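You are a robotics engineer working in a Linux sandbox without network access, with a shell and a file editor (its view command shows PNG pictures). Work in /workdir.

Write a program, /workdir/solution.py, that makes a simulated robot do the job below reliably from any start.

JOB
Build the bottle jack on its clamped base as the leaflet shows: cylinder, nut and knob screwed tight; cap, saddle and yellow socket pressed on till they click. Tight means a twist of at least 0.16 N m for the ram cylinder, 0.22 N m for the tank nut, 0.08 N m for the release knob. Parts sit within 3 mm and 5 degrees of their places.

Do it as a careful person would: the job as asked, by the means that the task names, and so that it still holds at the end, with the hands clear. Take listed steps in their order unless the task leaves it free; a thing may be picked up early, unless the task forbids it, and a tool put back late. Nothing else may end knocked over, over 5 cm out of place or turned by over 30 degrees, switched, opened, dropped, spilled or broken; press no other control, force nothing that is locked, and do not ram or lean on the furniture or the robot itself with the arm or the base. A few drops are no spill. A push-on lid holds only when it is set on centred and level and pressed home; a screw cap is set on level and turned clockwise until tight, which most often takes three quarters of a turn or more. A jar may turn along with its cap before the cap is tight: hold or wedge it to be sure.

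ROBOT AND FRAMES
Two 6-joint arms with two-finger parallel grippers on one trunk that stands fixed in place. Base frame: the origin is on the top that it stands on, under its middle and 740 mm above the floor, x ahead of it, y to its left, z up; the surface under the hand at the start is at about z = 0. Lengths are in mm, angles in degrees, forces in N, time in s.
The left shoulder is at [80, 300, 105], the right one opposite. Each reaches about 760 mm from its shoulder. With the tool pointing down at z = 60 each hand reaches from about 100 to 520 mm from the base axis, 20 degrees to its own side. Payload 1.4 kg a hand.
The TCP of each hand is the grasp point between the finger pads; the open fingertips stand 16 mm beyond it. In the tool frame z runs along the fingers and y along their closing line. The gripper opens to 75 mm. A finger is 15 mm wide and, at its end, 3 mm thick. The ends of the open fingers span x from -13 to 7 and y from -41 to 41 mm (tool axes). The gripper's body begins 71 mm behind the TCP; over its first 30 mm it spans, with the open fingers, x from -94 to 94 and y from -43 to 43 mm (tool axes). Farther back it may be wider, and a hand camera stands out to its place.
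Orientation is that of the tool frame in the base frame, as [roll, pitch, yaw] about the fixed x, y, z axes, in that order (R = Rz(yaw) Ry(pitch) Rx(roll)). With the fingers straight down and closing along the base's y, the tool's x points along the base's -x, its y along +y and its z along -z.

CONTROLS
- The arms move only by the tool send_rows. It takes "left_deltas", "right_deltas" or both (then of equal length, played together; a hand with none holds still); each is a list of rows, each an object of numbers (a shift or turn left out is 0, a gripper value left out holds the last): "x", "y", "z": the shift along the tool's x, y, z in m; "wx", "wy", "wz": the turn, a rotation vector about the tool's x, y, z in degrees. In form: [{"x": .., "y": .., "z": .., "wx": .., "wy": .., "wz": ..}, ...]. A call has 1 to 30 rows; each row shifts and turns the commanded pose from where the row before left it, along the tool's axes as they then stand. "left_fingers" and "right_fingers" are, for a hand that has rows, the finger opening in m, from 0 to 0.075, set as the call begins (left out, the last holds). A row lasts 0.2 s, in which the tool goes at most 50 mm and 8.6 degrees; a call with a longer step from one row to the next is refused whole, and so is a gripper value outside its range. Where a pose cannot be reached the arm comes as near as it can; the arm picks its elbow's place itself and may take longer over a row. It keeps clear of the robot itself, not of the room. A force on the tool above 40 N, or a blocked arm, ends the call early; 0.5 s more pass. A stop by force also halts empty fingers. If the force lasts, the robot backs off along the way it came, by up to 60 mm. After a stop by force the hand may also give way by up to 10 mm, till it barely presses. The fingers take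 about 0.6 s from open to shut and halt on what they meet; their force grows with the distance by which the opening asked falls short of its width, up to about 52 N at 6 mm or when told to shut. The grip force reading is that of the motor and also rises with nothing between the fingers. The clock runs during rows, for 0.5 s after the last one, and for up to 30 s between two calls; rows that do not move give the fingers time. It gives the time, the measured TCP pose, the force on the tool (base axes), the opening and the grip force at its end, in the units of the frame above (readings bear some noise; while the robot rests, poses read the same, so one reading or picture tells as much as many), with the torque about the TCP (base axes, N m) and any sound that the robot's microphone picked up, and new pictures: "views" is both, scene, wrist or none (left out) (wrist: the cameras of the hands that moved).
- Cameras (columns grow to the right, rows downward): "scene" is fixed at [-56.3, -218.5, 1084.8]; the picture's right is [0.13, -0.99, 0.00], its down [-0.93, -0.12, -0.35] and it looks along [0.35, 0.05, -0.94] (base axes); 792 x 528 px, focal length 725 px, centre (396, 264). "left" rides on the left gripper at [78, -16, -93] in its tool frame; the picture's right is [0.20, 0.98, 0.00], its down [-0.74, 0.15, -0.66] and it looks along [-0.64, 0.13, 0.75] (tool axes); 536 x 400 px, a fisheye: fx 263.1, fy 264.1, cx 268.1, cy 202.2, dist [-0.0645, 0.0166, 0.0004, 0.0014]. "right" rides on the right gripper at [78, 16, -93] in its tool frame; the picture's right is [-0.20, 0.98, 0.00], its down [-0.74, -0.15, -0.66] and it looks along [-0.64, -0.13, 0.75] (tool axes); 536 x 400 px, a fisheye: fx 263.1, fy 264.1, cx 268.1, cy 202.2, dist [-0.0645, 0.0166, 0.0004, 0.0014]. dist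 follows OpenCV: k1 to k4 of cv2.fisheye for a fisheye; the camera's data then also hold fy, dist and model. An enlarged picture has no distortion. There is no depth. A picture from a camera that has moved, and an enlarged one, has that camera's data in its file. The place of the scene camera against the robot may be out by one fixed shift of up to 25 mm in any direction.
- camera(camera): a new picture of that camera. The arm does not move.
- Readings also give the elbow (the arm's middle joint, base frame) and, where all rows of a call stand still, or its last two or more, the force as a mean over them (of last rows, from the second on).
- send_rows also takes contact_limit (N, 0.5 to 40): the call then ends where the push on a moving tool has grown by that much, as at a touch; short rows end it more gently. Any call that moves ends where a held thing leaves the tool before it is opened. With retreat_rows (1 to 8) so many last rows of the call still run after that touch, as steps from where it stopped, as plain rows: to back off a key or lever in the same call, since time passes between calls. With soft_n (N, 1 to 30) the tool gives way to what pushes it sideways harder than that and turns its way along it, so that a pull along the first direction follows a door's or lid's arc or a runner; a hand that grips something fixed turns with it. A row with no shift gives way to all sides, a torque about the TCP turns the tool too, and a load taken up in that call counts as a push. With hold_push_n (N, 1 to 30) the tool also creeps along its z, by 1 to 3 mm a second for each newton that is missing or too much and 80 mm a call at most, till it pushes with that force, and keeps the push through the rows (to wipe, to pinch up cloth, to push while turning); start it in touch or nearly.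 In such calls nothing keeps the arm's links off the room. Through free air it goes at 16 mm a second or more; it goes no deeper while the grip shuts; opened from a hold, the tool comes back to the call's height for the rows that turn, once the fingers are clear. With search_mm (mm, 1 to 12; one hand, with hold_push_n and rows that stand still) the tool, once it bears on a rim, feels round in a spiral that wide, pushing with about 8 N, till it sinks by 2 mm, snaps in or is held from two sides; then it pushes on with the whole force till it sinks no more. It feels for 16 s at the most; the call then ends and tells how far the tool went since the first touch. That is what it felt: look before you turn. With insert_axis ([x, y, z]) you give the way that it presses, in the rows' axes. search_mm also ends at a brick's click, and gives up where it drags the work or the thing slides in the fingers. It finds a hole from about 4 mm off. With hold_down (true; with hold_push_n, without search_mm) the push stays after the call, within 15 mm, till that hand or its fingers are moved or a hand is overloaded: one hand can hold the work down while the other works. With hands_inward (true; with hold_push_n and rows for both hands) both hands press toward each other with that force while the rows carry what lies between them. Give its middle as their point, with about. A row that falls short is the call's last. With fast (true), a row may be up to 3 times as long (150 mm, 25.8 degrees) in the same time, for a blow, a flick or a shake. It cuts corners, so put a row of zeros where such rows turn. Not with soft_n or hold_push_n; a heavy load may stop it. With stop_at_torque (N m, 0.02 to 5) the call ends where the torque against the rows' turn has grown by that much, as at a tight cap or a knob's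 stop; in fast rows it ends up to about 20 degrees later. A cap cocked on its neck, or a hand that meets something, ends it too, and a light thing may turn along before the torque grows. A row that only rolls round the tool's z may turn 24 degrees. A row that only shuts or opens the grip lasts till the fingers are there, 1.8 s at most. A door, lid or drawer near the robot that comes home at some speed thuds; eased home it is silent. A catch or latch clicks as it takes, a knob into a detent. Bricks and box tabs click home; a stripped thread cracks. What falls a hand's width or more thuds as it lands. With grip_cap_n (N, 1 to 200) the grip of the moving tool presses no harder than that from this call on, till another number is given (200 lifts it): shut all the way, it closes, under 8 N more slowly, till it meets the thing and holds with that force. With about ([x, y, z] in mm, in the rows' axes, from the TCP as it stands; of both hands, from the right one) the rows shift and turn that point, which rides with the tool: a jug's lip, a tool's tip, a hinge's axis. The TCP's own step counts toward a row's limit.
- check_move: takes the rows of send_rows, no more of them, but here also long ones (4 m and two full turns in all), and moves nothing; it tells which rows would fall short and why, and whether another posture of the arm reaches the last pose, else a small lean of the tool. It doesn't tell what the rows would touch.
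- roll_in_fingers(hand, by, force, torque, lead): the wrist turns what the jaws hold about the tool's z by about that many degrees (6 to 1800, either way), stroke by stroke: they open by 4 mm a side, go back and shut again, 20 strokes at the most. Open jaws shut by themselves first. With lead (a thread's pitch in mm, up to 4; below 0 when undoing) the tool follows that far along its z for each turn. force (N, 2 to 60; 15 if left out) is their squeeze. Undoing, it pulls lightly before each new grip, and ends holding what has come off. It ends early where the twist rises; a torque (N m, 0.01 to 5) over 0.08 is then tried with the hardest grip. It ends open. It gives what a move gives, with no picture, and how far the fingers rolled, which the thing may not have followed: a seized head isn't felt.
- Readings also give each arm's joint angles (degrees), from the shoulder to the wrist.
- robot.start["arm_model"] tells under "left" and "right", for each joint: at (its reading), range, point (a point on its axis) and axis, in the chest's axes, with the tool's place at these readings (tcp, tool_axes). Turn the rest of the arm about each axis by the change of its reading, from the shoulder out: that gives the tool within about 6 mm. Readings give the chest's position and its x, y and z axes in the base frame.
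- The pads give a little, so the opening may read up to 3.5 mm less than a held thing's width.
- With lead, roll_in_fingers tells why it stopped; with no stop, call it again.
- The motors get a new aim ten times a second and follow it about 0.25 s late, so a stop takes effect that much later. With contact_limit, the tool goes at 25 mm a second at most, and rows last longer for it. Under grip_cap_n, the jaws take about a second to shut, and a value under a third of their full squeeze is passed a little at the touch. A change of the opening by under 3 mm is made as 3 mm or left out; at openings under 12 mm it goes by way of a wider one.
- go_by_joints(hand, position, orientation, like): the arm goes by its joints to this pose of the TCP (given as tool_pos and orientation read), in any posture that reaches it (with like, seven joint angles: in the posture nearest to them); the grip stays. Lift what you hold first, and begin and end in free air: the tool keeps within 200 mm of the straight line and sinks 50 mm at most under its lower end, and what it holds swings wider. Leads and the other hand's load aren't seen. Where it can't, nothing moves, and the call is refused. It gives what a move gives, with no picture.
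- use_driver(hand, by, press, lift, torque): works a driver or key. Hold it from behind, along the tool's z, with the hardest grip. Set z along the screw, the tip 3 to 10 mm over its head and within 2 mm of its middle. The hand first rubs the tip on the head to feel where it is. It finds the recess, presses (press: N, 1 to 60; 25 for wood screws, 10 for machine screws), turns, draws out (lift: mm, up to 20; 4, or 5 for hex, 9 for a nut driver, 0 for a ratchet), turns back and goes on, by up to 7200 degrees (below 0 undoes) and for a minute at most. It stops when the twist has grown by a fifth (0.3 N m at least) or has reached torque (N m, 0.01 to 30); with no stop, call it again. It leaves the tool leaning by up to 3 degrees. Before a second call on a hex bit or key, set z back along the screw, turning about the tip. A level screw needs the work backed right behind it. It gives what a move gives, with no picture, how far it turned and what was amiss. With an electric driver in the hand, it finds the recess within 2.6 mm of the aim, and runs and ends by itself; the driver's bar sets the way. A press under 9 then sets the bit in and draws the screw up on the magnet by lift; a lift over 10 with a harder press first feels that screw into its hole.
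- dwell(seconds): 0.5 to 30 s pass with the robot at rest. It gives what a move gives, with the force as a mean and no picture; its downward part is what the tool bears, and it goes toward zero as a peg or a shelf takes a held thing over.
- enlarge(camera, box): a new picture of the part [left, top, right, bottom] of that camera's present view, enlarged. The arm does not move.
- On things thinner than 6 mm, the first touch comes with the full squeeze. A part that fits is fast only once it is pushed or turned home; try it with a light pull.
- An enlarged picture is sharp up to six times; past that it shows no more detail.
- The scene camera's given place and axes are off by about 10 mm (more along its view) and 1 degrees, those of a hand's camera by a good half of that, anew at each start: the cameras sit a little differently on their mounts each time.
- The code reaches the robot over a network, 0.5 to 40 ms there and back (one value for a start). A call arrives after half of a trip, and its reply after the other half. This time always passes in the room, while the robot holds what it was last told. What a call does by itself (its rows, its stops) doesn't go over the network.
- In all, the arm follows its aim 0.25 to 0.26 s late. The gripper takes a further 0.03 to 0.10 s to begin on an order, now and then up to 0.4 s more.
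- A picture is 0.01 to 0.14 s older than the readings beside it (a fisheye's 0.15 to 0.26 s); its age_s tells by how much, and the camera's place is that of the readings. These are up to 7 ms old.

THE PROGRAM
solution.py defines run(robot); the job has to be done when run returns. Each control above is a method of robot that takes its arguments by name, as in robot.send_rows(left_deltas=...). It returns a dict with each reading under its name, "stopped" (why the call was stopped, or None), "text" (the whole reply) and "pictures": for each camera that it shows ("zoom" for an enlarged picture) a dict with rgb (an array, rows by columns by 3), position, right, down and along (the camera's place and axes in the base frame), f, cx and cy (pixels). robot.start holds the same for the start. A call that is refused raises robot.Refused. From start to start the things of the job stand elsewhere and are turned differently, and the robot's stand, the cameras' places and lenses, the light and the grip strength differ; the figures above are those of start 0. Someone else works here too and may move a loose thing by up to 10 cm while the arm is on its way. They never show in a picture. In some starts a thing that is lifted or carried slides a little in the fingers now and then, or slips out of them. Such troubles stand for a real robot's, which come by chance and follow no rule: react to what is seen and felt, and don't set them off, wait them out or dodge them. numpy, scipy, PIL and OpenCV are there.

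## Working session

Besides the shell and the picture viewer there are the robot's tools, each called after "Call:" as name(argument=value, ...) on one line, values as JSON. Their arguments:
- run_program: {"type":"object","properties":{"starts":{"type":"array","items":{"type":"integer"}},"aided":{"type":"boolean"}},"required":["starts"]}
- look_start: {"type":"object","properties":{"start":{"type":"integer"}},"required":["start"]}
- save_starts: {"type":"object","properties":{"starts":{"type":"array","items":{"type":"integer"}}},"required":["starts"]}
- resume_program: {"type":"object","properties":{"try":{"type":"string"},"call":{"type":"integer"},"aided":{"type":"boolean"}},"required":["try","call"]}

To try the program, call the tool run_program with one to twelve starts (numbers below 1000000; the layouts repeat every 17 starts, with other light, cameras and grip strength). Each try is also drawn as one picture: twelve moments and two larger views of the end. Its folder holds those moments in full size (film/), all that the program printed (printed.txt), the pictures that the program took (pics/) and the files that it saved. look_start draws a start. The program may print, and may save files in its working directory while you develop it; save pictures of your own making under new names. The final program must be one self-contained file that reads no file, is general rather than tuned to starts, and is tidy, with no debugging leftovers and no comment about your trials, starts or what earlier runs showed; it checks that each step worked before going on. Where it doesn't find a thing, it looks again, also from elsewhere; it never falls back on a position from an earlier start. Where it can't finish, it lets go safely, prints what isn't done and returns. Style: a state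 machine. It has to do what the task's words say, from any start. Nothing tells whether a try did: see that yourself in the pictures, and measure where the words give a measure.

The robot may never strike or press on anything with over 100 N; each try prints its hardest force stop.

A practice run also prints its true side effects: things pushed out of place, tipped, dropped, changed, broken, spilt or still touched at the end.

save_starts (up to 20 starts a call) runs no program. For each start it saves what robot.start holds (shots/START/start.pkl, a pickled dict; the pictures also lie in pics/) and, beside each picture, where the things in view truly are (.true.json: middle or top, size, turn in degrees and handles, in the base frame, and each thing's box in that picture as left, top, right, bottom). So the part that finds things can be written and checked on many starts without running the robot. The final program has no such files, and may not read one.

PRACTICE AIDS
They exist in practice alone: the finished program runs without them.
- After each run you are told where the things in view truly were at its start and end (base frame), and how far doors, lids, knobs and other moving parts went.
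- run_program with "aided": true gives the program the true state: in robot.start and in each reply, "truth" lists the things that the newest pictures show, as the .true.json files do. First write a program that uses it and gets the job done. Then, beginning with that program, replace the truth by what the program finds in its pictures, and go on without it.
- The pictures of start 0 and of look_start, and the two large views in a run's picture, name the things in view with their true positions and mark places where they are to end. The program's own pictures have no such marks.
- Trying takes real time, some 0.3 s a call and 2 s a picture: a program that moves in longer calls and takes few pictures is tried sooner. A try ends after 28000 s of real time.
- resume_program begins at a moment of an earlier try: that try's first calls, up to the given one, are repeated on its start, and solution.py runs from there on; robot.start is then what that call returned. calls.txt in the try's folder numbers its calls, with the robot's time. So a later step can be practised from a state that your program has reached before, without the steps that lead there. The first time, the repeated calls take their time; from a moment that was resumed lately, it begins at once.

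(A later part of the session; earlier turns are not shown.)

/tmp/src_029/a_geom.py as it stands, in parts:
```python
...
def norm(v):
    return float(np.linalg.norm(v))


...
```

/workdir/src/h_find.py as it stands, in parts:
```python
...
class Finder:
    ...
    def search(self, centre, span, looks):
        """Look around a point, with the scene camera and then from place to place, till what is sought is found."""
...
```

```bash
cd /workdir; w/lg 039_start1009 0 130 | grep -v " > " | cut -c1-140
```

```text
0 STATE wake None
4 STATE find_jack None
5 wide scene
8 wide right
9 examine right jack [375.16 93.72 8.95] [(0.76, 0.82, 1.0, 1), (0.28, 0.77, 1.0, 1), (0.26, 0.61, 1.0, 1), (0.19, 0.6, 1.0, 1), (0.18, 0.6,
9 found jack [368.37 84.5 0.] -92.52
10 jack scene 0.75 0.58 [14.25 -7.34 14.48 -0.11 -1.35 -0.35]
10 STATE calibrate None
15 fingers left 25.5 0.8 [-0.13 -3.69 3.09 -0.25 0.22 -0.62]
16 jack left 0.79 0.97 [-7.37 -5.57 -1.01 -0.04 -1.79 -0.28]
17 jack scene 0.0 0.0 [0. 0. 0. 0. 0. 0.]
21 fingers left 75.0 0.88 [-0.07 0.73 -2.35 -0.15 -0.28 0.11]
22 jack left 0.79 1.0 [-6.21 -7.35 -3.36 0.91 -1.77 -0.11]
23 jack scene 0.0 0.01 [0. 0. 0. 0. 0. 0.]
26 jack left 0.76 1.0 [1.21 0.17 0. -0.05 0.16 0.03]
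27 jack scene 0.0 0.01 [0. 0. 0. 0. 0. 0.]
30 jack left 0.79 1.0 [-0.67 -0.25 -0.21 0.05 -0.15 -0.03]
31 jack scene 0.0 0.01 [0. 0. 0. 0. 0. 0.]
34 jack left 0.8 0.97 [-0.27 -0.23 -0.8 0.25 -0.05 0.04]
35 jack scene 0.0 0.01 [0. 0. 0. 0. 0. 0.]
39 fingers right 24.9 0.9 [1.98 3.22 2.14 -0.16 0.41 -0.09]
40 jack right 0.81 1.0 [-3.18 -2.9 0.96 0.14 -0.43 -0.03]
41 jack scene 0.65 0.87 [0.02 0.01 -0.08 -0.06 -0.02 0.01]
44 fingers right 74.8 0.93 [0.05 0.22 -0.52 -0.02 0.04 -0.03]
45 jack right 0.75 0.99 [-1.77 -0.81 -1.67 0.19 -0.01 0.02]
47 jack right 0.77 1.0 [-0.55 -0.19 -0.26 -0.19 -0.06 -0.18]
49 jack right 0.77 1.0 [-0.18 -0.31 -0.16 0.01 -0.02 -0.09]
51 jack right 0.74 1.0 [-5.1 -0.76 1.15 -0.15 -0.25 -0.72]
51 STATE survey None
53 wide scene
53 leaflet 0.91 0.27 0.13 [586.71 -188.1 0.12]
53 found leaflet [586.85 -188.06 0.] -95.53
54 examine scene rack [284.78 208.49 -0.14] [(0.61, 0.48, 0.73, 0), (0.45, 0.48, 0.72, 0), (0.4, 0.46, 0.72, 0), (0.24, 0.54, 0.89, 0), (0.2
55 examine scene rest [271.45 -222.46 -0.83] [(0.71, 0.89, 0.97, 0), (0.22, 0.69, 0.97, 0), (0.18, 0.66, 0.98, 0), (0.15, 0.69, 1.0, 0)]
55 found rest [270.83 -222.74 0.] 111.54
56 examine scene stand [423.26 -150.9 -0.34] [(0.8, 0.87, 0.91, 0), (0.21, 0.72, 0.93, 0), (0.21, 0.62, 1.0, 0), (0.21, 0.6, 1.0, 0), (0.16,
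56 found stand [422.93 -151.04 0.] -90.36
57 sight scene seal 0.92 0.09 1.0 [0.59 0.25 -0.17 0.01 0.06 0.02] 0.44
57 found seal [271.3 -222.54 12.] 111.54
58 examine scene nut [530.15 335.69 -0.47] [(0.71, 0.91, 1.0, 0), (0.71, 0.91, 1.0, 0), (0.5, 0.87, 1.0, 0), (0.33, 0.85, 1.0, 180), (0.25, 
58 found nut [529.62 335.15 0.] 45.28
59 examine scene cylinder [307.26 374.41 -1.18] [(0.81, 0.89, 1.0, 1), (0.37, 0.74, 1.0, 90), (0.37, 0.73, 1.0, 90)]
59 found cylinder [306.31 372.97 0.] 1.69
60 examine scene cap [321.62 -236.77 -0.3] [(0.48, 0.75, 0.93, 0), (0.49, 0.75, 0.91, 90), (0.46, 0.75, 0.83, 180), (0.26, 0.75, 0.84, 90), 
60 found cap [321.37 -236.86 0.] -0.01
62 wide left
64 wide left
64 gone nut
64 gone cylinder
66 wide left
69 wide right
70 examine right rack [284.44 209.25 0.14] [(0.81, 0.89, 1.0, 0), (0.57, 0.89, 1.0, 0), (0.56, 0.88, 1.0, 0)]
70 found rack [284.52 209.32 0.] -90.35
71 sight right ram 0.69 0.16 0.74 [-0.28 -0.11 0.47 0.06 0.09 0.04] 0.28
71 found ram [277.49 209.5 6.] -90.35
72 sight right plunger 0.72 0.07 0.58 [-0.34 -0.05 0.01 0.02 0.06 0.01] 0.28
72 found plunger [219.19 209.68 6.] -90.35
73 examine right socket [167.65 4.21 -0.59] [(0.79, 0.89, 0.95, 0), (0.63, 0.63, 0.91, 0), (0.62, 0.53, 0.82, 90), (0.43, 0.57, 0.95, 90)]
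73 found socket [167.53 4.25 0.] -172.32
74 examine right nut [299.35 372.26 29.59] [(0.24, 0.26, 0.86, 115), (0.19, 0.3, 0.94, 115), (0.2, 0.29, 0.87, 115), (0.21, 0.24, 0.89, 115)
75 examine right cylinder [249.12 201.82 16.64] [(0.2, 0.18, 0.63, 90), (0.24, -0.03, 0.45, 90)]
76 examine right cylinder [306.84 375.21 -1.] [(0.76, 0.48, 0.65, 0), (0.36, 0.48, 0.59, 90), (0.34, 0.5, 0.76, 90), (0.22, 0.42, 0.62, 90),
79 locate cylinder left [(0.63, [305.0, 370.0, 0.0], 0)]
81 locate cylinder left [(0.52, [305.0, 374.0, 0.0], 0)]
83 locate cylinder left [(0.53, [307.0, 369.0, 0.0], 0), (0.17, [252.0, 276.0, 144.0], 112), (0.12, [260.0, 237.0, 113.0], 85), (0.11, [306.
85 examine left cylinder [344.61 373.98 16.64] [(0.33, 0.31, 1.0, 90), (0.17, 0.24, 1.0, 90)]
85 locate cylinder left [(0.48, [306.0, 374.0, 0.0], 0), (0.25, [395.0, 466.0, 16.0], 90), (0.23, [345.0, 374.0, 17.0], 90), (0.2, [260.0, 2
85 perch cylinder [248.91 161.88 40.81]
87 examine left cylinder [328.74 154.33 16.01] [(0.25, 0.34, 0.99, 90), (0.26, 0.32, 0.96, 90)]
87 locate cylinder left [(0.37, [217.0, 154.0, 16.0], 90), (0.36, [329.0, 154.0, 16.0], 90), (-0.24, [251.0, 161.0, -18.0], 40)]
91 examine right cylinder [367.53 140.04 15.91] [(0.26, 0.26, 0.82, 90), (0.21, 0.1, 0.74, 90), (0.18, 0.08, 0.89, 90), (0.17, -0.06, 0.68, 
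91 locate cylinder right [(0.31, [368.0, 140.0, 16.0], 90), (0.26, [329.0, 154.0, 16.0], 90), (0.25, [217.0, 154.0, 16.0], 90), (0.17, [257.
91 perch cylinder [341.47 196.32 40.81]
95 examine left cylinder [412.31 236.33 15.95] [(0.18, 0.17, 0.95, 90), (0.13, 0.23, 0.99, 90), (0.27, 0.02, 0.68, 90), (0.14, 0.02, 0.62, 9
95 locate cylinder left [(0.27, [377.0, 238.0, 16.0], 90), (0.23, [412.0, 236.0, 16.0], 90), (0.2, [379.0, 135.0, 16.0], 90), (-0.07, [395.0
97 examine left cylinder [386.43 94.94 14.71] [(0.5, 0.13, 0.82, 90), (0.13, 0.3, 0.91, 90), (0.11, 0.19, 1.0, 90), (0.11, 0.14, 0.81, 90), 
97 locate cylinder left [(0.3, [391.0, 236.0, 58.0], 89), (0.22, [411.0, 259.0, 15.0], 90), (0.19, [371.0, 143.0, 8.0], 54), (0.18, [402.0, 
100 wide right
101 examine right tank [475.69 207.4 -0.32] [(0.9, 0.95, 1.0, 0)]
101 found tank [475.47 206.76 0.] -0.1
102 examine right saddle [506.91 99.28 -0.61] [(0.79, 0.92, 1.0, 0), (0.66, 0.9, 1.0, 180), (0.3, 0.81, 1.0, 90), (0.25, 0.82, 1.0, 90), (0.
102 found saddle [506.42 98.29 0.] -0.08
103 examine right knob [265.57 -56.09 -0.54] [(0.66, 0.9, 1.0, 0), (0.34, 0.84, 1.0, 68), (0.31, 0.86, 1.0, 68), (0.3, 0.85, 1.0, 68), (0.22
103 found knob [265.61 -56.67 0.] -0.1
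103 perch cylinder [412.61 -167.39 26.34]
105 examine right cylinder [349.98 -193.89 15.78] [(0.17, 0.23, 0.85, 90), (0.17, 0.15, 0.88, 90), (0.16, 0.07, 0.93, 90), (0.17, 0.02, 0.8,
105 locate cylinder right [(0.24, [427.0, -112.0, 15.0], 90), (0.23, [350.0, -194.0, 16.0], 90), (0.12, [420.0, -225.0, 16.0], 90), (0.08, [
107 examine right cylinder [297.34 -84.74 16.02] [(0.17, 0.2, 0.96, 90)]
107 locate cylinder right [(0.18, [427.0, -112.0, 15.0], 90), (0.18, [350.0, -194.0, 16.0], 90), (0.16, [420.0, -225.0, 16.0], 90), (0.11, [
107 perch cylinder [351.92 130.39 44.94]
110 examine left cylinder [288.15 163.14 16.01] [(0.17, 0.29, 0.74, 90), (0.15, 0.23, 0.47, 90)]
110 locate cylinder left [(0.31, [288.0, 163.0, 16.0], 90), (0.25, [395.0, 150.0, 16.0], 90), (-0.45, [359.0, 129.0, -9.0], 6)]
112 examine left cylinder [419.98 145.57 15.63] [(0.24, 0.2, 0.96, 90), (0.26, 0.1, 0.65, 90), (0.2, 0.07, 0.85, 90), (0.16, 0.04, 0.64, 90)
112 locate cylinder left [(0.31, [420.0, 146.0, 16.0], 90), (0.23, [288.0, 163.0, 16.0], 90), (0.21, [362.0, 149.0, 16.0], 90), (0.19, [395.
114 wide left
114 perch nut [303.34 179.71 36.66]
116 locate nut left [(-0.02, [303.0, 183.0, 26.0], 19)]
120 locate nut right [(0.15, [351.0, 380.0, -167.0], 94), (0.05, [363.0, 381.0, -167.0], 85), (0.05, [300.0, 183.0, 27.0], 13), (-0.04, [358
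124 wide left
126 wide left
126 gone saddle
126 gone knob
126 perch knob [463. -143.28 32.99]
129 locate knob right [(-0.21, [465.0, -142.0, 19.0], 22)]
```

```bash
cd /workdir; w/lg 039_start1000 0 50 | grep -v " > " | cut -c1-170
```

```text
0 STATE wake None
4 STATE find_jack None
5 wide scene
6 examine scene jack [480.58 540.63 -13.23] [(0.25, 0.39, 1.0, 0), (0.17, 0.48, 1.0, 0), (0.15, 0.5, 1.0, 0), (0.15, 0.51, 1.0, 1), (0.17, 0.43, 1.0, 1)]
7 wide scene
10 wide left
11 wide scene
12 wide scene
13 wide scene
18 wide right
22 wide left
24 wide left
26 wide left
26 SETBACK find_jack the jack's base is not to be seen
26 STATE recover None
27 STATE find_jack None
28 wide scene
31 wide left
32 examine left jack [328.68 115.5 3.15] [(0.69, 0.83, 0.97, 3), (0.27, 0.81, 0.89, 1), (0.26, 0.64, 0.97, 1), (0.15, 0.6, 0.93, 1), (0.16, 0.57, 0.89, 2)]
32 found jack [327.78 98.92 0.] -87.29
33 jack scene 0.33 0.46 [18.7 -10.15 -30.69 -0.43 1.7 1.59]
33 STATE calibrate None
37 fingers left 25.1 0.89 [-0.79 2.55 -5.02 0.55 1.17 -0.62]
38 jack left 0.82 0.97 [5.81 -6.79 0.55 -0.11 1.32 0.67]
39 jack scene 0.32 0.43 [4.24 -13.9 -27.08 -0.38 0.04 -0.35]
43 fingers left 74.5 0.91 [-0.02 0.42 -1.81 -0.22 0.19 0.13]
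44 jack left 0.82 0.99 [0.07 0.79 0.01 0.36 0.21 0.09]
45 jack scene 0.13 0.09 [1.19 -1.38 -6.85 0.13 0.42 0.98]
47 jack left 0.74 1.0 [6.12 -5.21 -3.43 0.3 0.43 1.35]
48 jack scene 0.33 0.44 [5.56 -12.91 -29.09 -0.33 0.29 0.14]
50 jack left 0.77 0.98 [-0.96 0.01 0.4 -0.31 -0.08 -0.08]
```

```bash
cd /workdir; python3 - <<'EOF'
import cv2,numpy as np
fs=['039_start1009/ov/%04d_wide.jpg'%k for k in (53,62,64,66,69,126)]+['039_start1000/ov/%04d_wide.jpg'%k for k in (5,10,18,22,24,26)]
ims=[cv2.resize(cv2.imread('runs/'+f),(400,330)) for f in fs]
cv2.imwrite('w/t.png',np.vstack([np.hstack(ims[k:k+4]) for k in (0,4,8)]))
EOF
```

```text
(no output)
```

View /workdir/w/t.png

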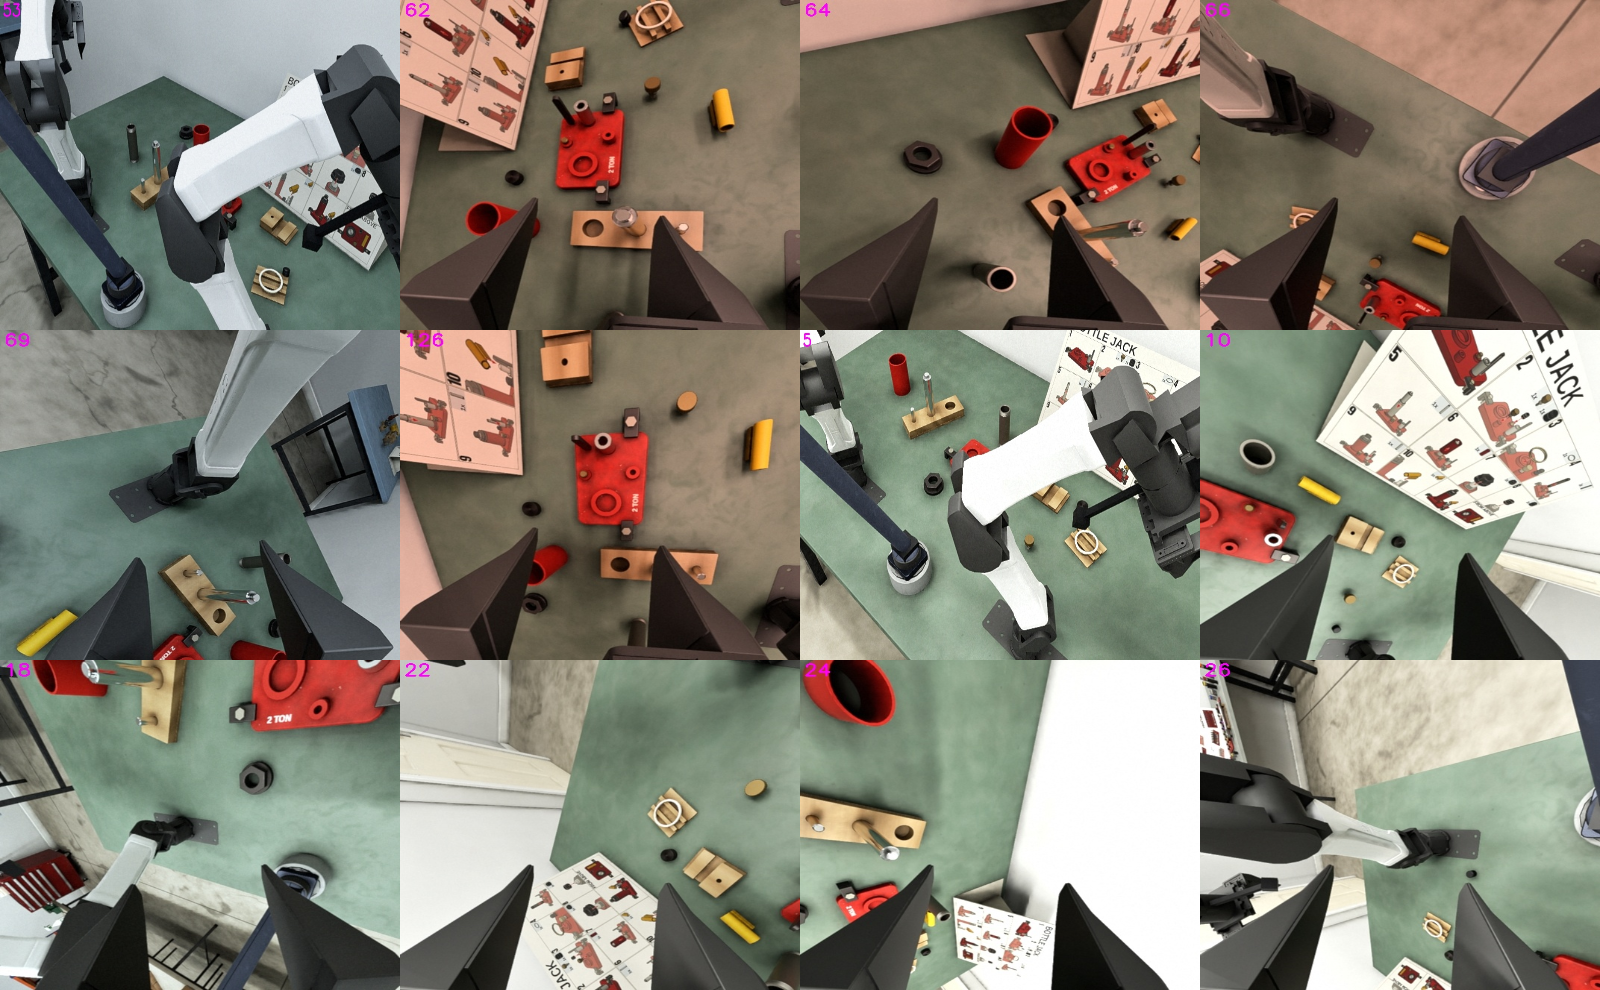

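```bash
cd /workdir; cat src/c_pic.py; cat w/off.py
```

```text
# ---------------------------------------------------------------------------
# Pictures, and fitting a shape's edges to them
# ---------------------------------------------------------------------------

CELLS = 12      # silhouette cells to a shape's radius
FAR = 4000.0
UNSEEN = np.float32(0.4)


def ramp(x, low, high):
    return np.clip((x - low) / (high - low), 0, 1)


class Picture:
    """An undistorted picture; points are given in its camera's frame."""

    def __init__(self, data, sharpest=math.inf):
        scale = max(0.5, min(1.0, math.ceil(8 * min(sharpest / data["f"], 1)) / 8))
        self.rgb = cv2.resize(np.ascontiguousarray(data["rgb"]), None, fx=scale, fy=scale, interpolation=cv2.INTER_AREA)
        self.f, self.centre = scale * data["f"], scale * np.array([data["cx"], data["cy"]]) - 0.5
        self.size = np.array(self.rgb.shape[1::-1])
        self.told = camera_pose(data)
        self.tone = cv2.GaussianBlur(np.sqrt(self.rgb.astype(np.float32) + 12) * 20, (0, 0), 0.8)
        self.maps = {}
        self.grain = max(0.25, float(np.median(np.linalg.norm(np.diff(self.tone[::4], axis=1), axis=2))))

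    def project(self, X):
        return self.centre + self.f * X[..., :2] / np.maximum(X[..., 2:], 1.0)

    def ray(self, uv):
        xy = (np.asarray(uv, float) - self.centre) / self.f
        return unit(np.concatenate([xy, np.ones_like(xy[..., :1])], -1))

    def contains(self, uv, border=3):
        return ((uv >= border) & (uv <= self.size - 1 - border)).all(-1)

    def colours(self):
        """How far each pixel shows each colour, from 0 to 1. Green is the table."""
        smooth = cv2.GaussianBlur(self.rgb.astype(np.float32), (0, 0), 0.8)
        (r, g, b), light = np.log(smooth + 6).transpose(2, 0, 1), smooth.mean(2)
        green = ramp(2 * g - r - b, 0.07, 0.15) * ramp(g - r, -0.02, 0.04) * ramp(light, 25, 45)
        table = green > 0.8
        if table.mean() > 0.1:
            light, r, b = light / np.median(light[table]), r + np.median((g - r)[table]) - 0.15, b + np.median((g - b)[table]) - 0.12
        else:
            light /= 110
        red, plain = ramp(r - g, 0.5, 0.75), ramp(r - b, 0.6, 0.4)
        tan = ramp(r - g, 0.03, 0.1) * ramp(r - b, 0.2, 0.32) * ramp(g - b, 1.3, 1.0) * (1 - red)
        return {"green": green, "any": 1 - green, "red": red, "yellow": ramp(g - b, 0.65, 0.95) * (1 - red), "tan": tan,
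                "pale": np.maximum(tan, plain * (1 - green) * ramp(light, 0.9, 1.2)),
                "black": plain * np.maximum((1 - green) * ramp(light, 1.4, 1.15), ramp(light, 0.5, 0.35)),
                "steel": plain * np.maximum(1 - green, ramp(light, 0.8, 0.6)),
                "white": ramp(r - b, 0.36, 0.22) * ramp(light, 1.2, 1.45),
                "blue": ramp(b - r, 0.6, 1.1), "dark": ramp(light, 0.5, 0.3)}

    def edge_normals(self, X, T):
        along = unit(self.project(X + 0.1 * T) - self.project(X))
        return along[..., ::-1] * (-1, 1)

    def edge_profiles(self, uv, normals, reach):
        """How clearly an edge runs across each normal, from -reach to reach pixels (0 to 1), and its slope."""
        steps = np.arange(-reach - 1, reach + 2)
        along = np.c_[normals[:, 1], -normals[:, 0]]
        lines = []
        for side in (-2.0, 0.0, 2.0):
            at = (uv[:, None] + steps[:, None] * normals[:, None] + side * along[:, None]).astype(np.float32)
            lines.append(cv2.remap(self.tone, at, None, cv2.INTER_LINEAR, borderMode=cv2.BORDER_REPLICATE))
        mean = sum(lines) / 3
        across = np.linalg.norm(mean[:, 2:] - mean[:, :-2], axis=2) / 2
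        lengthwise = np.linalg.norm(lines[2] - lines[0], axis=2)[:, 1:-1] / 4
        return across ** 2 / (across ** 2 + 6 * lengthwise ** 2 + (1.6 * self.grain) ** 2), across

    def nearest_edges(self, uv, normals, spread):
        """Offset along each normal to the likeliest edge, and how clear that edge is."""
        reach = int(2.5 * spread + 2)
        clear, slope = self.edge_profiles(uv, normals, reach)
        steps = np.arange(-reach + 1, reach)
        before, here, after = slope[:, :-2], slope[:, 1:-1], slope[:, 2:]
        worth = clear[:, 1:-1] * here ** 0.5 * np.exp(-0.5 * (steps / (spread + 0.7)) ** 2)
        worth *= (here >= before) & (here > after)
        i, k = np.arange(len(uv)), worth.argmax(1)
        bend = np.minimum(before[i, k] - 2 * here[i, k] + after[i, k], -1e-6)
        offset = steps[k] + np.clip(0.5 * (before[i, k] - after[i, k]) / bend, -0.5, 0.5)
        return offset, np.where(worth[i, k] > 0, clear[i, k + 1], 0.0)

    def direction_maps(self, shrink):
        """For each of twelve directions, a small map of how clearly an edge faces that way."""
        if shrink not in self.maps:
            w, h = self.size // shrink
            small = cv2.resize(self.tone[:h * shrink, :w * shrink], (w, h), interpolation=cv2.INTER_AREA)
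            gx, gy = (cv2.Sobel(small, -1, *d, scale=0.125) for d in ((1, 0), (0, 1)))
            xx, xy, yy = (gx * gx).sum(2), (gx * gy).sum(2), (gy * gy).sum(2)
            energy = xx + yy + 2.5 ** 2 + self.grain ** 2
            maps = []
            for a in np.arange(12) * math.pi / 6:
                facing = np.maximum((xx - yy) * math.cos(a) + 2 * xy * math.sin(a), 0) / energy
                m = (facing * facing / np.maximum((xx + yy) / energy, 1e-3)).astype(np.float32)
                maps.append(cv2.GaussianBlur(m, (0, 0), 0.7))
            busy = cv2.GaussianBlur(sum(maps) / 12, (0, 0), 2.5)
            self.maps[shrink] = np.array(maps) - 0.7 * busy
        return self.maps[shrink]

    @staticmethod
    def map_cells(uv, normals, shrink):
        """Direction, row and column of these samples in the direction maps."""
        cells = np.round((uv + 0.5) / shrink - 0.5).astype(int)
        facing = np.round(np.arctan2(normals[..., 1], normals[..., 0]) * 12 / math.pi).astype(int) % 12
        return facing, cells[..., 1], cells[..., 0]

    def shift_scores(self, uv, normals, shrink, reach):
        """Mean edge support of these samples for every shift within reach (in shrunk pixels)."""
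        n = 2 * reach + 1
        maps, total = np.pad(self.direction_maps(shrink), ((0, 0), (n, n), (n, n))), np.zeros((n, n), np.float32)
        for k, v, u in zip(*self.map_cells(uv + shrink * (reach + 1), normals, shrink)):
            if 0 <= u <= maps.shape[2] - n and 0 <= v <= maps.shape[1] - n:
                total += maps[k, v:v + n, u:u + n]
        return total / max(len(uv), 1)


def camera_pose(data):
    U, _, V = np.linalg.svd(np.column_stack([data["right"], data["down"], data["along"]]))
    return pose(data["position"], U @ V)


class Fit:
    """A shape's pose in a picture's camera frame, refined on the picture's edges.

    `guess` and `cov` are the prior. `hidden(X)` tells which points other things cover, and
    `alike(X)` which of them things of the same colour cover. `score` tells how well the edges
    agree, `tint` how much of the outline has the colour, `fill` that less how much of its fringe
    has it, and `share` how much is in view.
    """

    def __init__(self, picture, shape, guess, cov, hidden=None, colour=None, alike=None):
        self.picture, self.shape, self.guess = picture, shape, guess
        self.hidden, self.colour, self.alike = hidden, colour, alike
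        self.prior = np.linalg.inv(cov)
        self.T, self.info, self.pull = guess, np.zeros((6, 6)), np.zeros(6)
        self.score, self.tint, self.fill, self.share = 0.0, 0.0, 0.0, 0.0
        self.middle = apply(guess, shape.middle)
        self.extent = picture.f * shape.radius / max(self.middle[2], 30)
        self.shrink = int(np.clip(self.extent / 35, 1, 5))
        J = self.jacobian(np.array([self.middle] * 2), np.eye(2), guess)
        self.scatter = J @ cov @ J.T + 0.01 * np.eye(2)
        self.gain = cov @ J.T @ np.linalg.inv(self.scatter)

    def samples(self, T, covered=True):
        X, tangents = self.shape.visible_edges(inv(T)[:3, 3])
        X, tangents = apply(T, X), tangents @ T[:3, :3].T
        keep = (X[:, 2] > 15) & (np.abs((unit(X) * tangents).sum(1)) < 0.985)
        if covered:
            keep &= self.picture.contains(self.picture.project(X))
            if self.hidden and keep.any():
                keep[keep] = ~self.hidden(X[keep])
            self.share = float(keep.mean()) if len(keep) else 0.0
        return X[keep], self.picture.edge_normals(X[keep], tangents[keep])

    def jacobian(self, X, normals, T):
        if self.shape.glossy:
            X = apply(T, apply(inv(T), X) * EZ)
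        g = np.c_[normals, -(normals * X[:, :2]).sum(1) / X[:, 2]] * (self.picture.f / X[:, 2:])
        return np.c_[g, np.radians(np.cross(X - T[:3, 3], g))]

    def solve(self, J, offsets, weights, T):
        info = (J.T * weights) @ J
        pull = (J.T * weights) @ offsets
        return np.linalg.solve(info + self.prior, pull - self.prior @ twist_between(self.guess, T)), info, pull

    def refine(self, spreads=(4, 2.5, 1.5, 1, 0.8)):
        for spread in spreads:
            X, normals = self.samples(self.T)
            if len(X) < 12:
                self.score = 0.0
                return self
            offsets, clear = self.picture.nearest_edges(self.picture.project(X), normals, spread)
            J, left = self.jacobian(X, normals, self.T), offsets
            trust = 1 / (0.6 ** 2 + 0.07 ** 2 * len(X))
            for width in (1.5, 0.9, 0.6, 0.45):
                agree = clear / (1 + (left / (width * spread + 0.5)) ** 2) ** 2
                step, self.info, pull = self.solve(J, offsets, agree * trust, self.T)
                left = offsets - J @ step
            self.T, self.pull = twisted(self.T, step), pull - self.info @ step
            self.score = float(np.mean(clear * np.exp(-0.5 * (left / 1.3) ** 2)))
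        return self

    def shifts(self, step, limit):
        """The grid of pixel shifts that the prior allows, and how unlikely each is."""
        cov = self.scatter + step ** 2 * np.eye(2)
        reach = int(min(3.2 * math.sqrt(cov.diagonal().max()) / step, limit))
        shifts = step * np.stack(np.meshgrid(*[np.arange(-reach, reach + 1)] * 2), -1)
        return shifts, 0.008 * ((shifts @ np.linalg.inv(cov)) * shifts).sum(-1)

    def edge_starts(self, variants, count):
        """The likeliest poses, each with its score, found by sliding the edges of each variant over the picture."""
        (shifts, unlikely), found = self.shifts(self.shrink, 260 / self.shrink), []
        for T in variants:
            X, normals = self.samples(T, covered=len(shifts) < 30)
            if len(X) < 12:
                continue
            X, normals = X[::len(X) // 250 + 1], normals[::len(X) // 250 + 1]
            scores = self.picture.shift_scores(self.picture.project(X), normals, self.shrink, len(shifts) // 2) - unlikely
            peaks = np.argwhere(scores >= cv2.dilate(scores, np.ones((5, 5))))
            for v, u in peaks[np.argsort(-scores[tuple(peaks.T)])[:count]]:
                found.append((scores[v, u], twisted(T, self.gain @ shifts[v, u])))
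        found.sort(key=lambda f: -f[0])
        return [(score, T) for score, T in found[:count] if score > 0.75 * found[0][0]]

    def window(self):
        """A coarse grid of sight lines around the guess, and how far each shows the thing's colour."""
        picture, step = self.picture, self.extent / CELLS
        half = len(self.shifts(step, 3 * CELLS)[0]) // 2 + 18
        uv = picture.project(self.middle) + step * np.stack(np.meshgrid(*[np.arange(-half, half + 1)] * 2), -1)
        colour = cv2.blur(picture.colours[self.colour], (int(step / 2) | 1,) * 2)
        colour, rays = cv2.remap(colour, uv.astype(np.float32), None, cv2.INTER_LINEAR), picture.ray(uv)
        flat = rays.reshape(-1, 3)
        unseen = (self.hidden(flat * norm(self.middle)) | self.alike(flat * FAR)).reshape(colour.shape)
        return rays, np.where(unseen | ~picture.contains(uv, 0), UNSEEN, colour)

    def in_sight(self):
        """The share of the silhouette and its fringe whose colour can be judged."""
        return float((np.abs(self.stencil(self.T, self.window[0])) * (self.window[1] != UNSEEN)).sum() / 2)

    def stencil(self, T, rays):
        """Weights that average over the shape's silhouette, less the average over its fringe."""
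        X, eye = apply(inv(T), FAR * rays.reshape(-1, 3)), inv(T)[:3, 3]
        inside = self.shape.hides(X, eye, 0, self.shape.plain).reshape(rays.shape[:2]).astype(np.float32)
        whole = self.shape.hides(X, eye, 0).reshape(inside.shape) if self.shape.plain else inside > 0
        fringe = cv2.dilate(inside, cv2.getStructuringElement(cv2.MORPH_ELLIPSE, (5, 5))) * ~whole
        return inside / max(inside.sum(), 1) - fringe / max(fringe.sum(), 1)

    def table_within(self):
        """The share of the whole silhouette in which the bare table shows."""
        X = FAR * self.window[0].reshape(-1, 3)
        uv = self.picture.project(X[self.shape.hides(apply(inv(self.T), X), inv(self.T)[:3, 3], 0)])
        u, v = np.round(uv[self.picture.contains(uv)]).astype(int).T
        return float(self.picture.colours["green"][v, u].sum() / max(len(uv), 1))

    def ring_shown(self):
        """How clearly a rod's ring shows where it should, from -0.5 to 0.5; 0 if that place is out of sight."""
        facing = unit(inv(self.T)[:3, 3] * (1, 1, 0)) * self.shape.high[0]
        X = apply(self.T, facing + np.outer((3.5, 4.5, 5.5, 8, 9.5, 11), EZ))
        uv = self.picture.project(X)
        if not self.shape.ring or self.hidden(X).any() or not self.picture.contains(uv).all():
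            return 0.0
        u, v = np.round(uv).astype(int).T
        ring, beside = self.picture.colours[self.shape.ring][v, u].reshape(2, -1).mean(1)
        return max(ring - beside, 0) - 0.5

    def colour_starts(self, variants):
        """For each variant, how well and where its silhouette fits the colour best; the best first."""
        (rays, colour), found = self.window, []
        shifts, unlikely = self.shifts(self.extent / CELLS, 3 * CELLS)
        reach = len(shifts) // 2
        for T in variants:
            scores = cv2.matchTemplate(colour, self.stencil(T, rays[reach:-reach, reach:-reach]), cv2.TM_CCORR) - unlikely
            found.append((float(scores.max()), twisted(T, self.gain @ shifts.reshape(-1, 2)[scores.argmax()])))
        return sorted(found, key=lambda f: -f[0])

    def merit(self):
        if self.colour:
            weighed = self.stencil(self.T, self.window[0]) * self.window[1]
            self.tint, self.fill = float(weighed[weighed > 0].sum()), float(weighed.sum())
        if self.shape.plain:
            self.fill -= 2 * max(self.table_within() - 0.08, 0)
        off = twist_between(self.guess, self.T)
        return self.score * min(1.0, 0.6 + self.share) + 0.6 * self.fill + 0.3 * self.ring_shown() - 0.003 * off @ self.prior @ off

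    def search(self, variants=None, count=3):
        """The best of the fits from several starts."""
        variants, shrink, fits = variants or [self.guess], self.shrink, []
        starts = [T for _, T in self.edge_starts(variants, count)] + variants[:count > 1]
        if self.colour:
            starts += [T for score, T in self.colour_starts(variants)[:1] if score > 0.4]
        for self.T in starts:
            self.refine([2.0 * shrink, 1.3 * shrink, 0.8 * shrink + 0.5, 0.4 * shrink + 0.6])
            fits.append((self.merit(), self.T))
        if fits:
            self.T = max(fits, key=lambda fit: fit[0])[1]
            self.refine((1.5, 1, 0.8)).merit()
        return self

    def good(self):
        coloured = self.colour in (None, "steel", "white") or self.tint > 0.15
        return coloured and self.share > 0.15 and self.score > (0.3 if self.fill > 0.7 else 0.42)


def spreads(*sigmas):
    return np.diag(np.square(np.array(sigmas, float)))


from lib import *
import json
def load_state(run,tag):
    d=pickle.load(open(glob.glob(f'/workdir/runs/{run}*/state_{tag}.pkl')[0],'rb'))
    recs={};f=open(glob.glob(f'/workdir/runs/{run}*/rec.pkl')[0],'rb')
    try:
        while 1: r=pickle.load(f);recs[r[0]]=r
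    except EOFError: pass
    return d,recs
def make_cell(d,recs,call):
    reply={'pictures':d['lenses'],'text':''}
    last={}
    for h in HANDS:
        r=[v for k,v in recs.items() if k<=call and v[1]==h][-1];last[h]=r
        reply[h+'_tool_pos']=r[3][:3,3];reply[h+'_orientation']=Rotation.from_matrix(r[3][:3,:3]).as_euler('xyz',degrees=True);reply[h+'_gripper_width']=75
    class R: start=reply
    c=Cell(R);r=c.rig;r.mounts,r.x,r.mean,r.cov=d['mounts'],d['x'],d['mean'],d['cov'];c.things,c.built=dict(d['things']),d['built']
    for e,st,f in d['s']:
        s=None
        if st: s=Stance(st['hand'],st['q']);s.__dict__.update(st)
        r.sightings.append(dict(expect=getattr(r,e),stance=s,fit=f,x=None))
    for h,a in c.arms.items():
        a.aim,a.load,a.held=last[h][2],last[h][6],last[h][7]
    return c
def pics_by_call(run):
    d=glob.glob(f'/workdir/runs/{run}*')[0]
    calls=[int(l.split()[0]) for l in open(d+'/calls.txt') if 'enlarge' in l]
    return dict(zip(calls,sorted(glob.glob(d+'/pics/*_zoom.png'),key=lambda f:int(os.path.basename(f).split('_')[0]))))
def load_pic(f,c=None,hand=None,sharpest=math.inf):
    j=json.load(open(f[:-3]+'json'));j['rgb']=cv2.imread(f)[:,:,::-1];p=Picture(j,sharpest)
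    if c:
        p.camera,p.stance=hand,c.stance(hand)
        p.robot=np.vstack([MAST]+[link_spheres(h,a.q)[0,:12] if h==hand else a.body() for h,a in c.arms.items()])
    return p
def why_tight(c,a,T):
    names=list(c.obstacles());T=np.array(T);print('margin',a.margin(T),'unknown',c.unknown_height())
    g0=a.clearance(T,a.spheres(),names);print('self',g0)
    for n in names:
        g=a.clearance(T,a.spheres(),[m for m in names if m!=n])
        if ((g<g0-.01)&(g<30)).any(): print(n,g)
```

```bash
cd /workdir; w/lg 039_start1009 130 480 | grep -E "found (tank|stand|saddle)|gone|STATE" | cut -c1-100; w/lg 039_start1009 0 960 | python3 -c "
import sys,re,numpy as np
for l in sys.stdin:
    m=re.search(r'F \[([^\]]*)\]',l)
    if m and np.linalg.norm([float(x) for x in m.group(1).split()])>9: print(l[:140].rstrip())
" | head -20
```

```text
141 found saddle [504.91 98.17 0.] 0.08
163 STATE next_part None
163 STATE locate knob
170 STATE seek knob
175 STATE locate knob
182 STATE plan knob
182 STATE take knob
182 STATE next_part knob
182 STATE locate cap
188 STATE plan cap
188 STATE take cap
188 STATE next_part cap
188 STATE locate seal
193 STATE plan seal
193 STATE take seal
193 STATE next_part seal
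193 STATE locate cylinder
194 STATE seek cylinder
197 STATE locate cylinder
207 STATE seek cylinder
322 STATE recover cylinder
323 STATE locate cylinder
324 STATE seek cylinder
328 gone stand
334 gone tank
335 found stand [384.74 -116. 0.] -110.23
358 gone stand
405 found stand [385.39 -116.67 0.] -110.33
442 STATE recover cylinder
443 STATE locate cylinder
444 STATE seek cylinder
476 gone tank
```

View /workdir/runs/039_start1009/film.png

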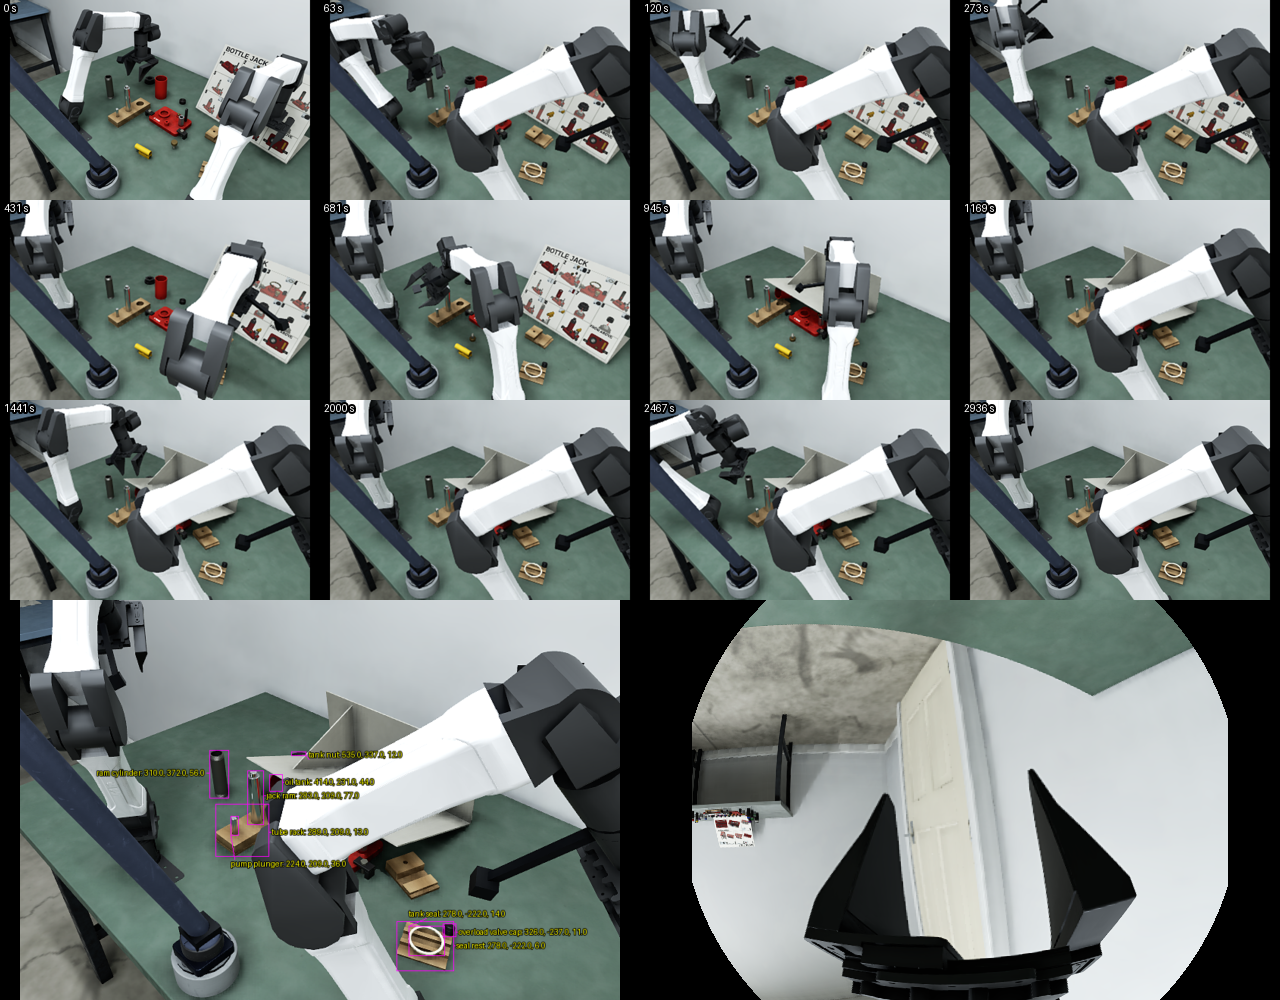

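```bash
cd /workdir; w/lg 039_start1009 207 330 | grep -E " > |wide|perch" | cut -c1-125 | awk '$5>660 || $2!=">"' | tail -48; ls runs/039_start1009/ov | awk -F_ '$1>=260 && $1<330' | tr '\n' ' '
```

```text
273 > r 23 771.5 [154.5 -135.6 125.] tilt [-39.7 -22.8] F [-0.4 -0.2 0.8] L [0.5 1. 3.5] Tz -0.01 w 74.8 0.1
275 > r 9 777.8 [155.1 -137.8 172.4] tilt [-39.5 -23.2] F [-0.9 0.5 -1.1] L [1.9 1.3 3.8] Tz 0.01 w 74.8 0.1
276 > r 20 782.3 [547.7 -194. 322.9] tilt [30. 23.4] F [1.2 1. -2.2] L [-0.2 -0.9 1.5] Tz 0.06 w 74.8 0.1
277 > l 23 787.5 [174.3 -276.6 263.3] tilt [22. -17.3] F [-0.3 1.1 -0.9] L [3.8 0.8 -0.8] Tz -0.03 w 75.0 0.0
278 wide left
279 > l 23 792.9 [-379.8 -195. 325.2] tilt [-31.3 22.1] F [1.4 0. 1.7] L [-2.2 0.1 -0.9] Tz 0.02 w 75.0 0.0
280 > r 24 798.3 [333.1 -43.8 223.9] tilt [-16.2 21.2] F [0.6 -0.6 0.7] L [-0.4 1.1 1.7] Tz -0.02 w 74.8 0.0
281 wide right
282 > r 24 804.1 [546.7 -194.3 325.5] tilt [30.4 23.4] F [0.2 0.3 -1.3] L [0.5 -1.6 -1.2] Tz 0.0 w 74.8 0.1
283 > l 19 808.4 [-178.7 -69.5 217.1] tilt [37.8 23.] F [0.7 2. 0.9] L [-0.2 -1.1 1.1] Tz 0.0 w 75.0 0.0
284 wide left
285 > l 19 813.1 [-380.6 -194.6 322.1] tilt [-30.8 22.2] F [0.7 -0.6 -1.] L [-2.5 -0.7 2.2] Tz -0.03 w 75.0 0.0
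286 > r 27 819.1 [-83. -225.9 245.4] tilt [-45.4 -17.6] F [-0.3 -1.2 0.2] L [-1.4 3.3 -2.] Tz -0.02 w 74.8 0.1
287 wide right
287 perch cylinder [296.95 169.66 40.81]
288 > r 26 825.4 [548.2 -192.4 323.3] tilt [30.2 23.5] F [1.3 0.5 0.3] L [-1.5 -0.1 1.1] Tz 0.0 w 74.8 0.1
289 > l 19 829.8 [-67.4 -103.9 152.6] tilt [-6.4 16.2] F [0.7 0.1 0.7] L [1.5 -0.7 0.9] Tz -0.04 w 75.0 0.0
291 > l 30 837.1 [-71.7 -154.3 109.7] tilt [0.1 34.8] F [0.3 0.1 0.2] L [1.5 0. -1.4] Tz -0.02 w 75.0 0.1
292 > l 1 837.9 [-71.7 -154.3 109.7] tilt [0.1 34.8] F [0.1 -0.4 0.5] L [1.5 0. -1.4] Tz 0.0 w 75.0 0.1
294 > l 30 849.9 [-379.4 -198.9 325.5] tilt [-31.3 22.1] F [-0.4 0.8 1.] L [1.7 0.5 -1.3] Tz -0.01 w 75.0 0.0
295 > l 1 850.6 [-379.4 -198.9 325.5] tilt [-31.3 22.1] F [-0.1 0.6 0.9] L [1.7 0.5 -1.3] Tz 0.0 w 75.0 0.0
296 > r 30 857.2 [-16.8 -55.4 188.9] tilt [-35.3 -11.6] F [4.5 3.4 2.7] L [-4. -7.5 -73.] Tz 0.04 w 74.8 0.0
297 > r 5 858.7 [-10.2 -60.4 118.7] tilt [-29. -16.9] F [-0.4 -0.1 0.7] L [1.1 -1.6 -2.1] Tz 0.02 w 74.8 0.1
299 > r 30 872.5 [540.8 -150.3 326.4] tilt [24. 29.8] F [0.6 -2. 3.8] L [-44.4 -8.3 -1.5] Tz 0.07 w 74.8 0.0
300 > r 5 874.1 [547.5 -193.2 325.1] tilt [30.5 23.5] F [0.3 -0.6 1.5] L [-0.8 -0.9 -0.8] Tz 0.01 w 74.8 0.1
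301 > l 26 879.9 [-30.7 -160.9 109.4] tilt [-16.2 29.5] F [1. -0.6 1.1] L [0.9 2. -1.2] Tz 0.02 w 75.0 0.0
303 > l 7 891.2 [-31.1 -161.4 142.] tilt [-16.1 29.5] F [-0.5 2.5 -1.9] L [0.2 -0.1 2.] Tz -0.01 w 75.0 0.2
304 > l 16 894.9 [-381.1 -198.7 326.5] tilt [-31.3 21.7] F [1. -1.2 -2.8] L [0.9 -0.8 -2.2] Tz 0.01 w 75.0 0.1
305 > r 16 898.7 [544. -185.6 227.] tilt [10.5 24.8] F [1.2 -0.1 1.5] L [1.5 -0.1 -1.5] Tz -0.04 w 74.8 0.1
306 wide right
306 perch cylinder [631.76 -419.23 18.07]
307 > r 26 904.9 [572.3 195.1 95.3] tilt [-30.4 32.7] F [-5.5 4.4 -0.7] L [-0.4 2.4 -1.7] Tz -0.03 w 74.8 0.1
309 > r 10 907.8 [601.5 183.7 106.9] tilt [-38.6 33.9] F [-0.2 0.6 -0.4] L [0.9 -2.4 3.] Tz 0.02 w 74.8 0.1
311 > r 30 918.0 [177.3 -366.2 245.8] tilt [-33.5 -4.2] F [1.9 0.2 1.5] L [-7.2 -7.2 -7.4] Tz 0.03 w 74.8 0.1
312 > r 3 919.2 [184.9 -372. 240.1] tilt [-33.9 -4.5] F [1.2 0.2 1.6] L [-1.1 0.2 -2.] Tz 0.0 w 74.8 0.0
313 wide right
314 perch cylinder [429.07 -48.75 16.]
315 > r 16 924.1 [178.2 -2.9 113.1] tilt [-21.2 28.1] F [-1. -0. 0.3] L [2.2 -0.5 -0.7] Tz -0.01 w 74.8 0.1
317 > r 27 930.5 [181.3 50. 122.4] tilt [-16.9 21.5] F [-1.4 -0.7 -1.] L [-1.6 -1.3 -2.5] Tz 0.0 w 74.8 0.0
318 perch cylinder [340.34 -111.57 16.]
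319 > r 12 938.6 [206. -59.4 135.3] tilt [-6.4 15.1] F [-1. -1.7 -0.7] L [0.6 -2.5 -0.6] Tz 0.0 w 74.8 0.0
321 > r 24 945.2 [157.5 -45.9 137.5] tilt [9.1 5.6] F [-2.7 -1.4 -1.8] L [1.8 -0.2 -0.1] Tz 0.01 w 74.8 0.1
323 > r 0 seconds=1 951.9 [157.5 -45.7 137.5] tilt [9.1 5.6] F [-0.8 -0.5 -0.6] L [1. -0.1 -0.1] Tz 0.02 w 74.8 0.1
325 wide scene
327 > r 10 955.3 [211.1 -82.3 267.5] tilt [-20.6 11.] F [-0.2 0.6 0.2] L [-1. -0.4 0.6] Tz 0.03 w 74.8 0.0
328 wide right
329 > r 15 959.4 [546.8 -196.1 324.6] tilt [30.3 23.3] F [0.7 0.5 -0.9] L [1.6 -2. -0.2] Tz 0.0 w 74.8 0.1
330 > l 28 965.5 [-38.6 -46.5 215.8] tilt [24.9 10.1] F [0.4 0.7 0.7] L [-0.7 -1. 2.2] Tz -0.01 w 75.0 0.0
0260_cylinder_x.jpg 0263_cylinder_loc.jpg 0265_cylinder_loc.jpg 0267_cylinder_loc.jpg 0269_cylinder_loc.jpg 0271_cylinder_loc.jpg 0271_cylinder_x.jpg 0274_cylinder_loc.jpg 0278_wide.jpg 0281_wide.jpg 0284_wide.jpg 0287_wide.jpg 0290_cylinder_loc.jpg 0290_cylinder_x.jpg 0293_cylinder_loc.jpg 0293_cylinder_x.jpg 0298_cylinder_loc.jpg 0298_cylinder_x.jpg 0302_cylinder_loc.jpg 0302_cylinder_x.jpg 0306_wide.jpg 0308_cylinder_loc.jpg 0310_cylinder_loc.jpg 0310_cylinder_x.jpg 0313_wide.jpg 0314_cylinder_x.jpg 0316_cylinder_loc.jpg 0318_cylinder_loc.jpg 0318_cylinder_x.jpg 0320_cylinder_loc.jpg 0320_cylinder_x.jpg 0322_cylinder_loc.jpg 0322_cylinder_x.jpg 0325_wide.jpg 0326_cylinder_x.jpg 0328_wide.jpg 
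```

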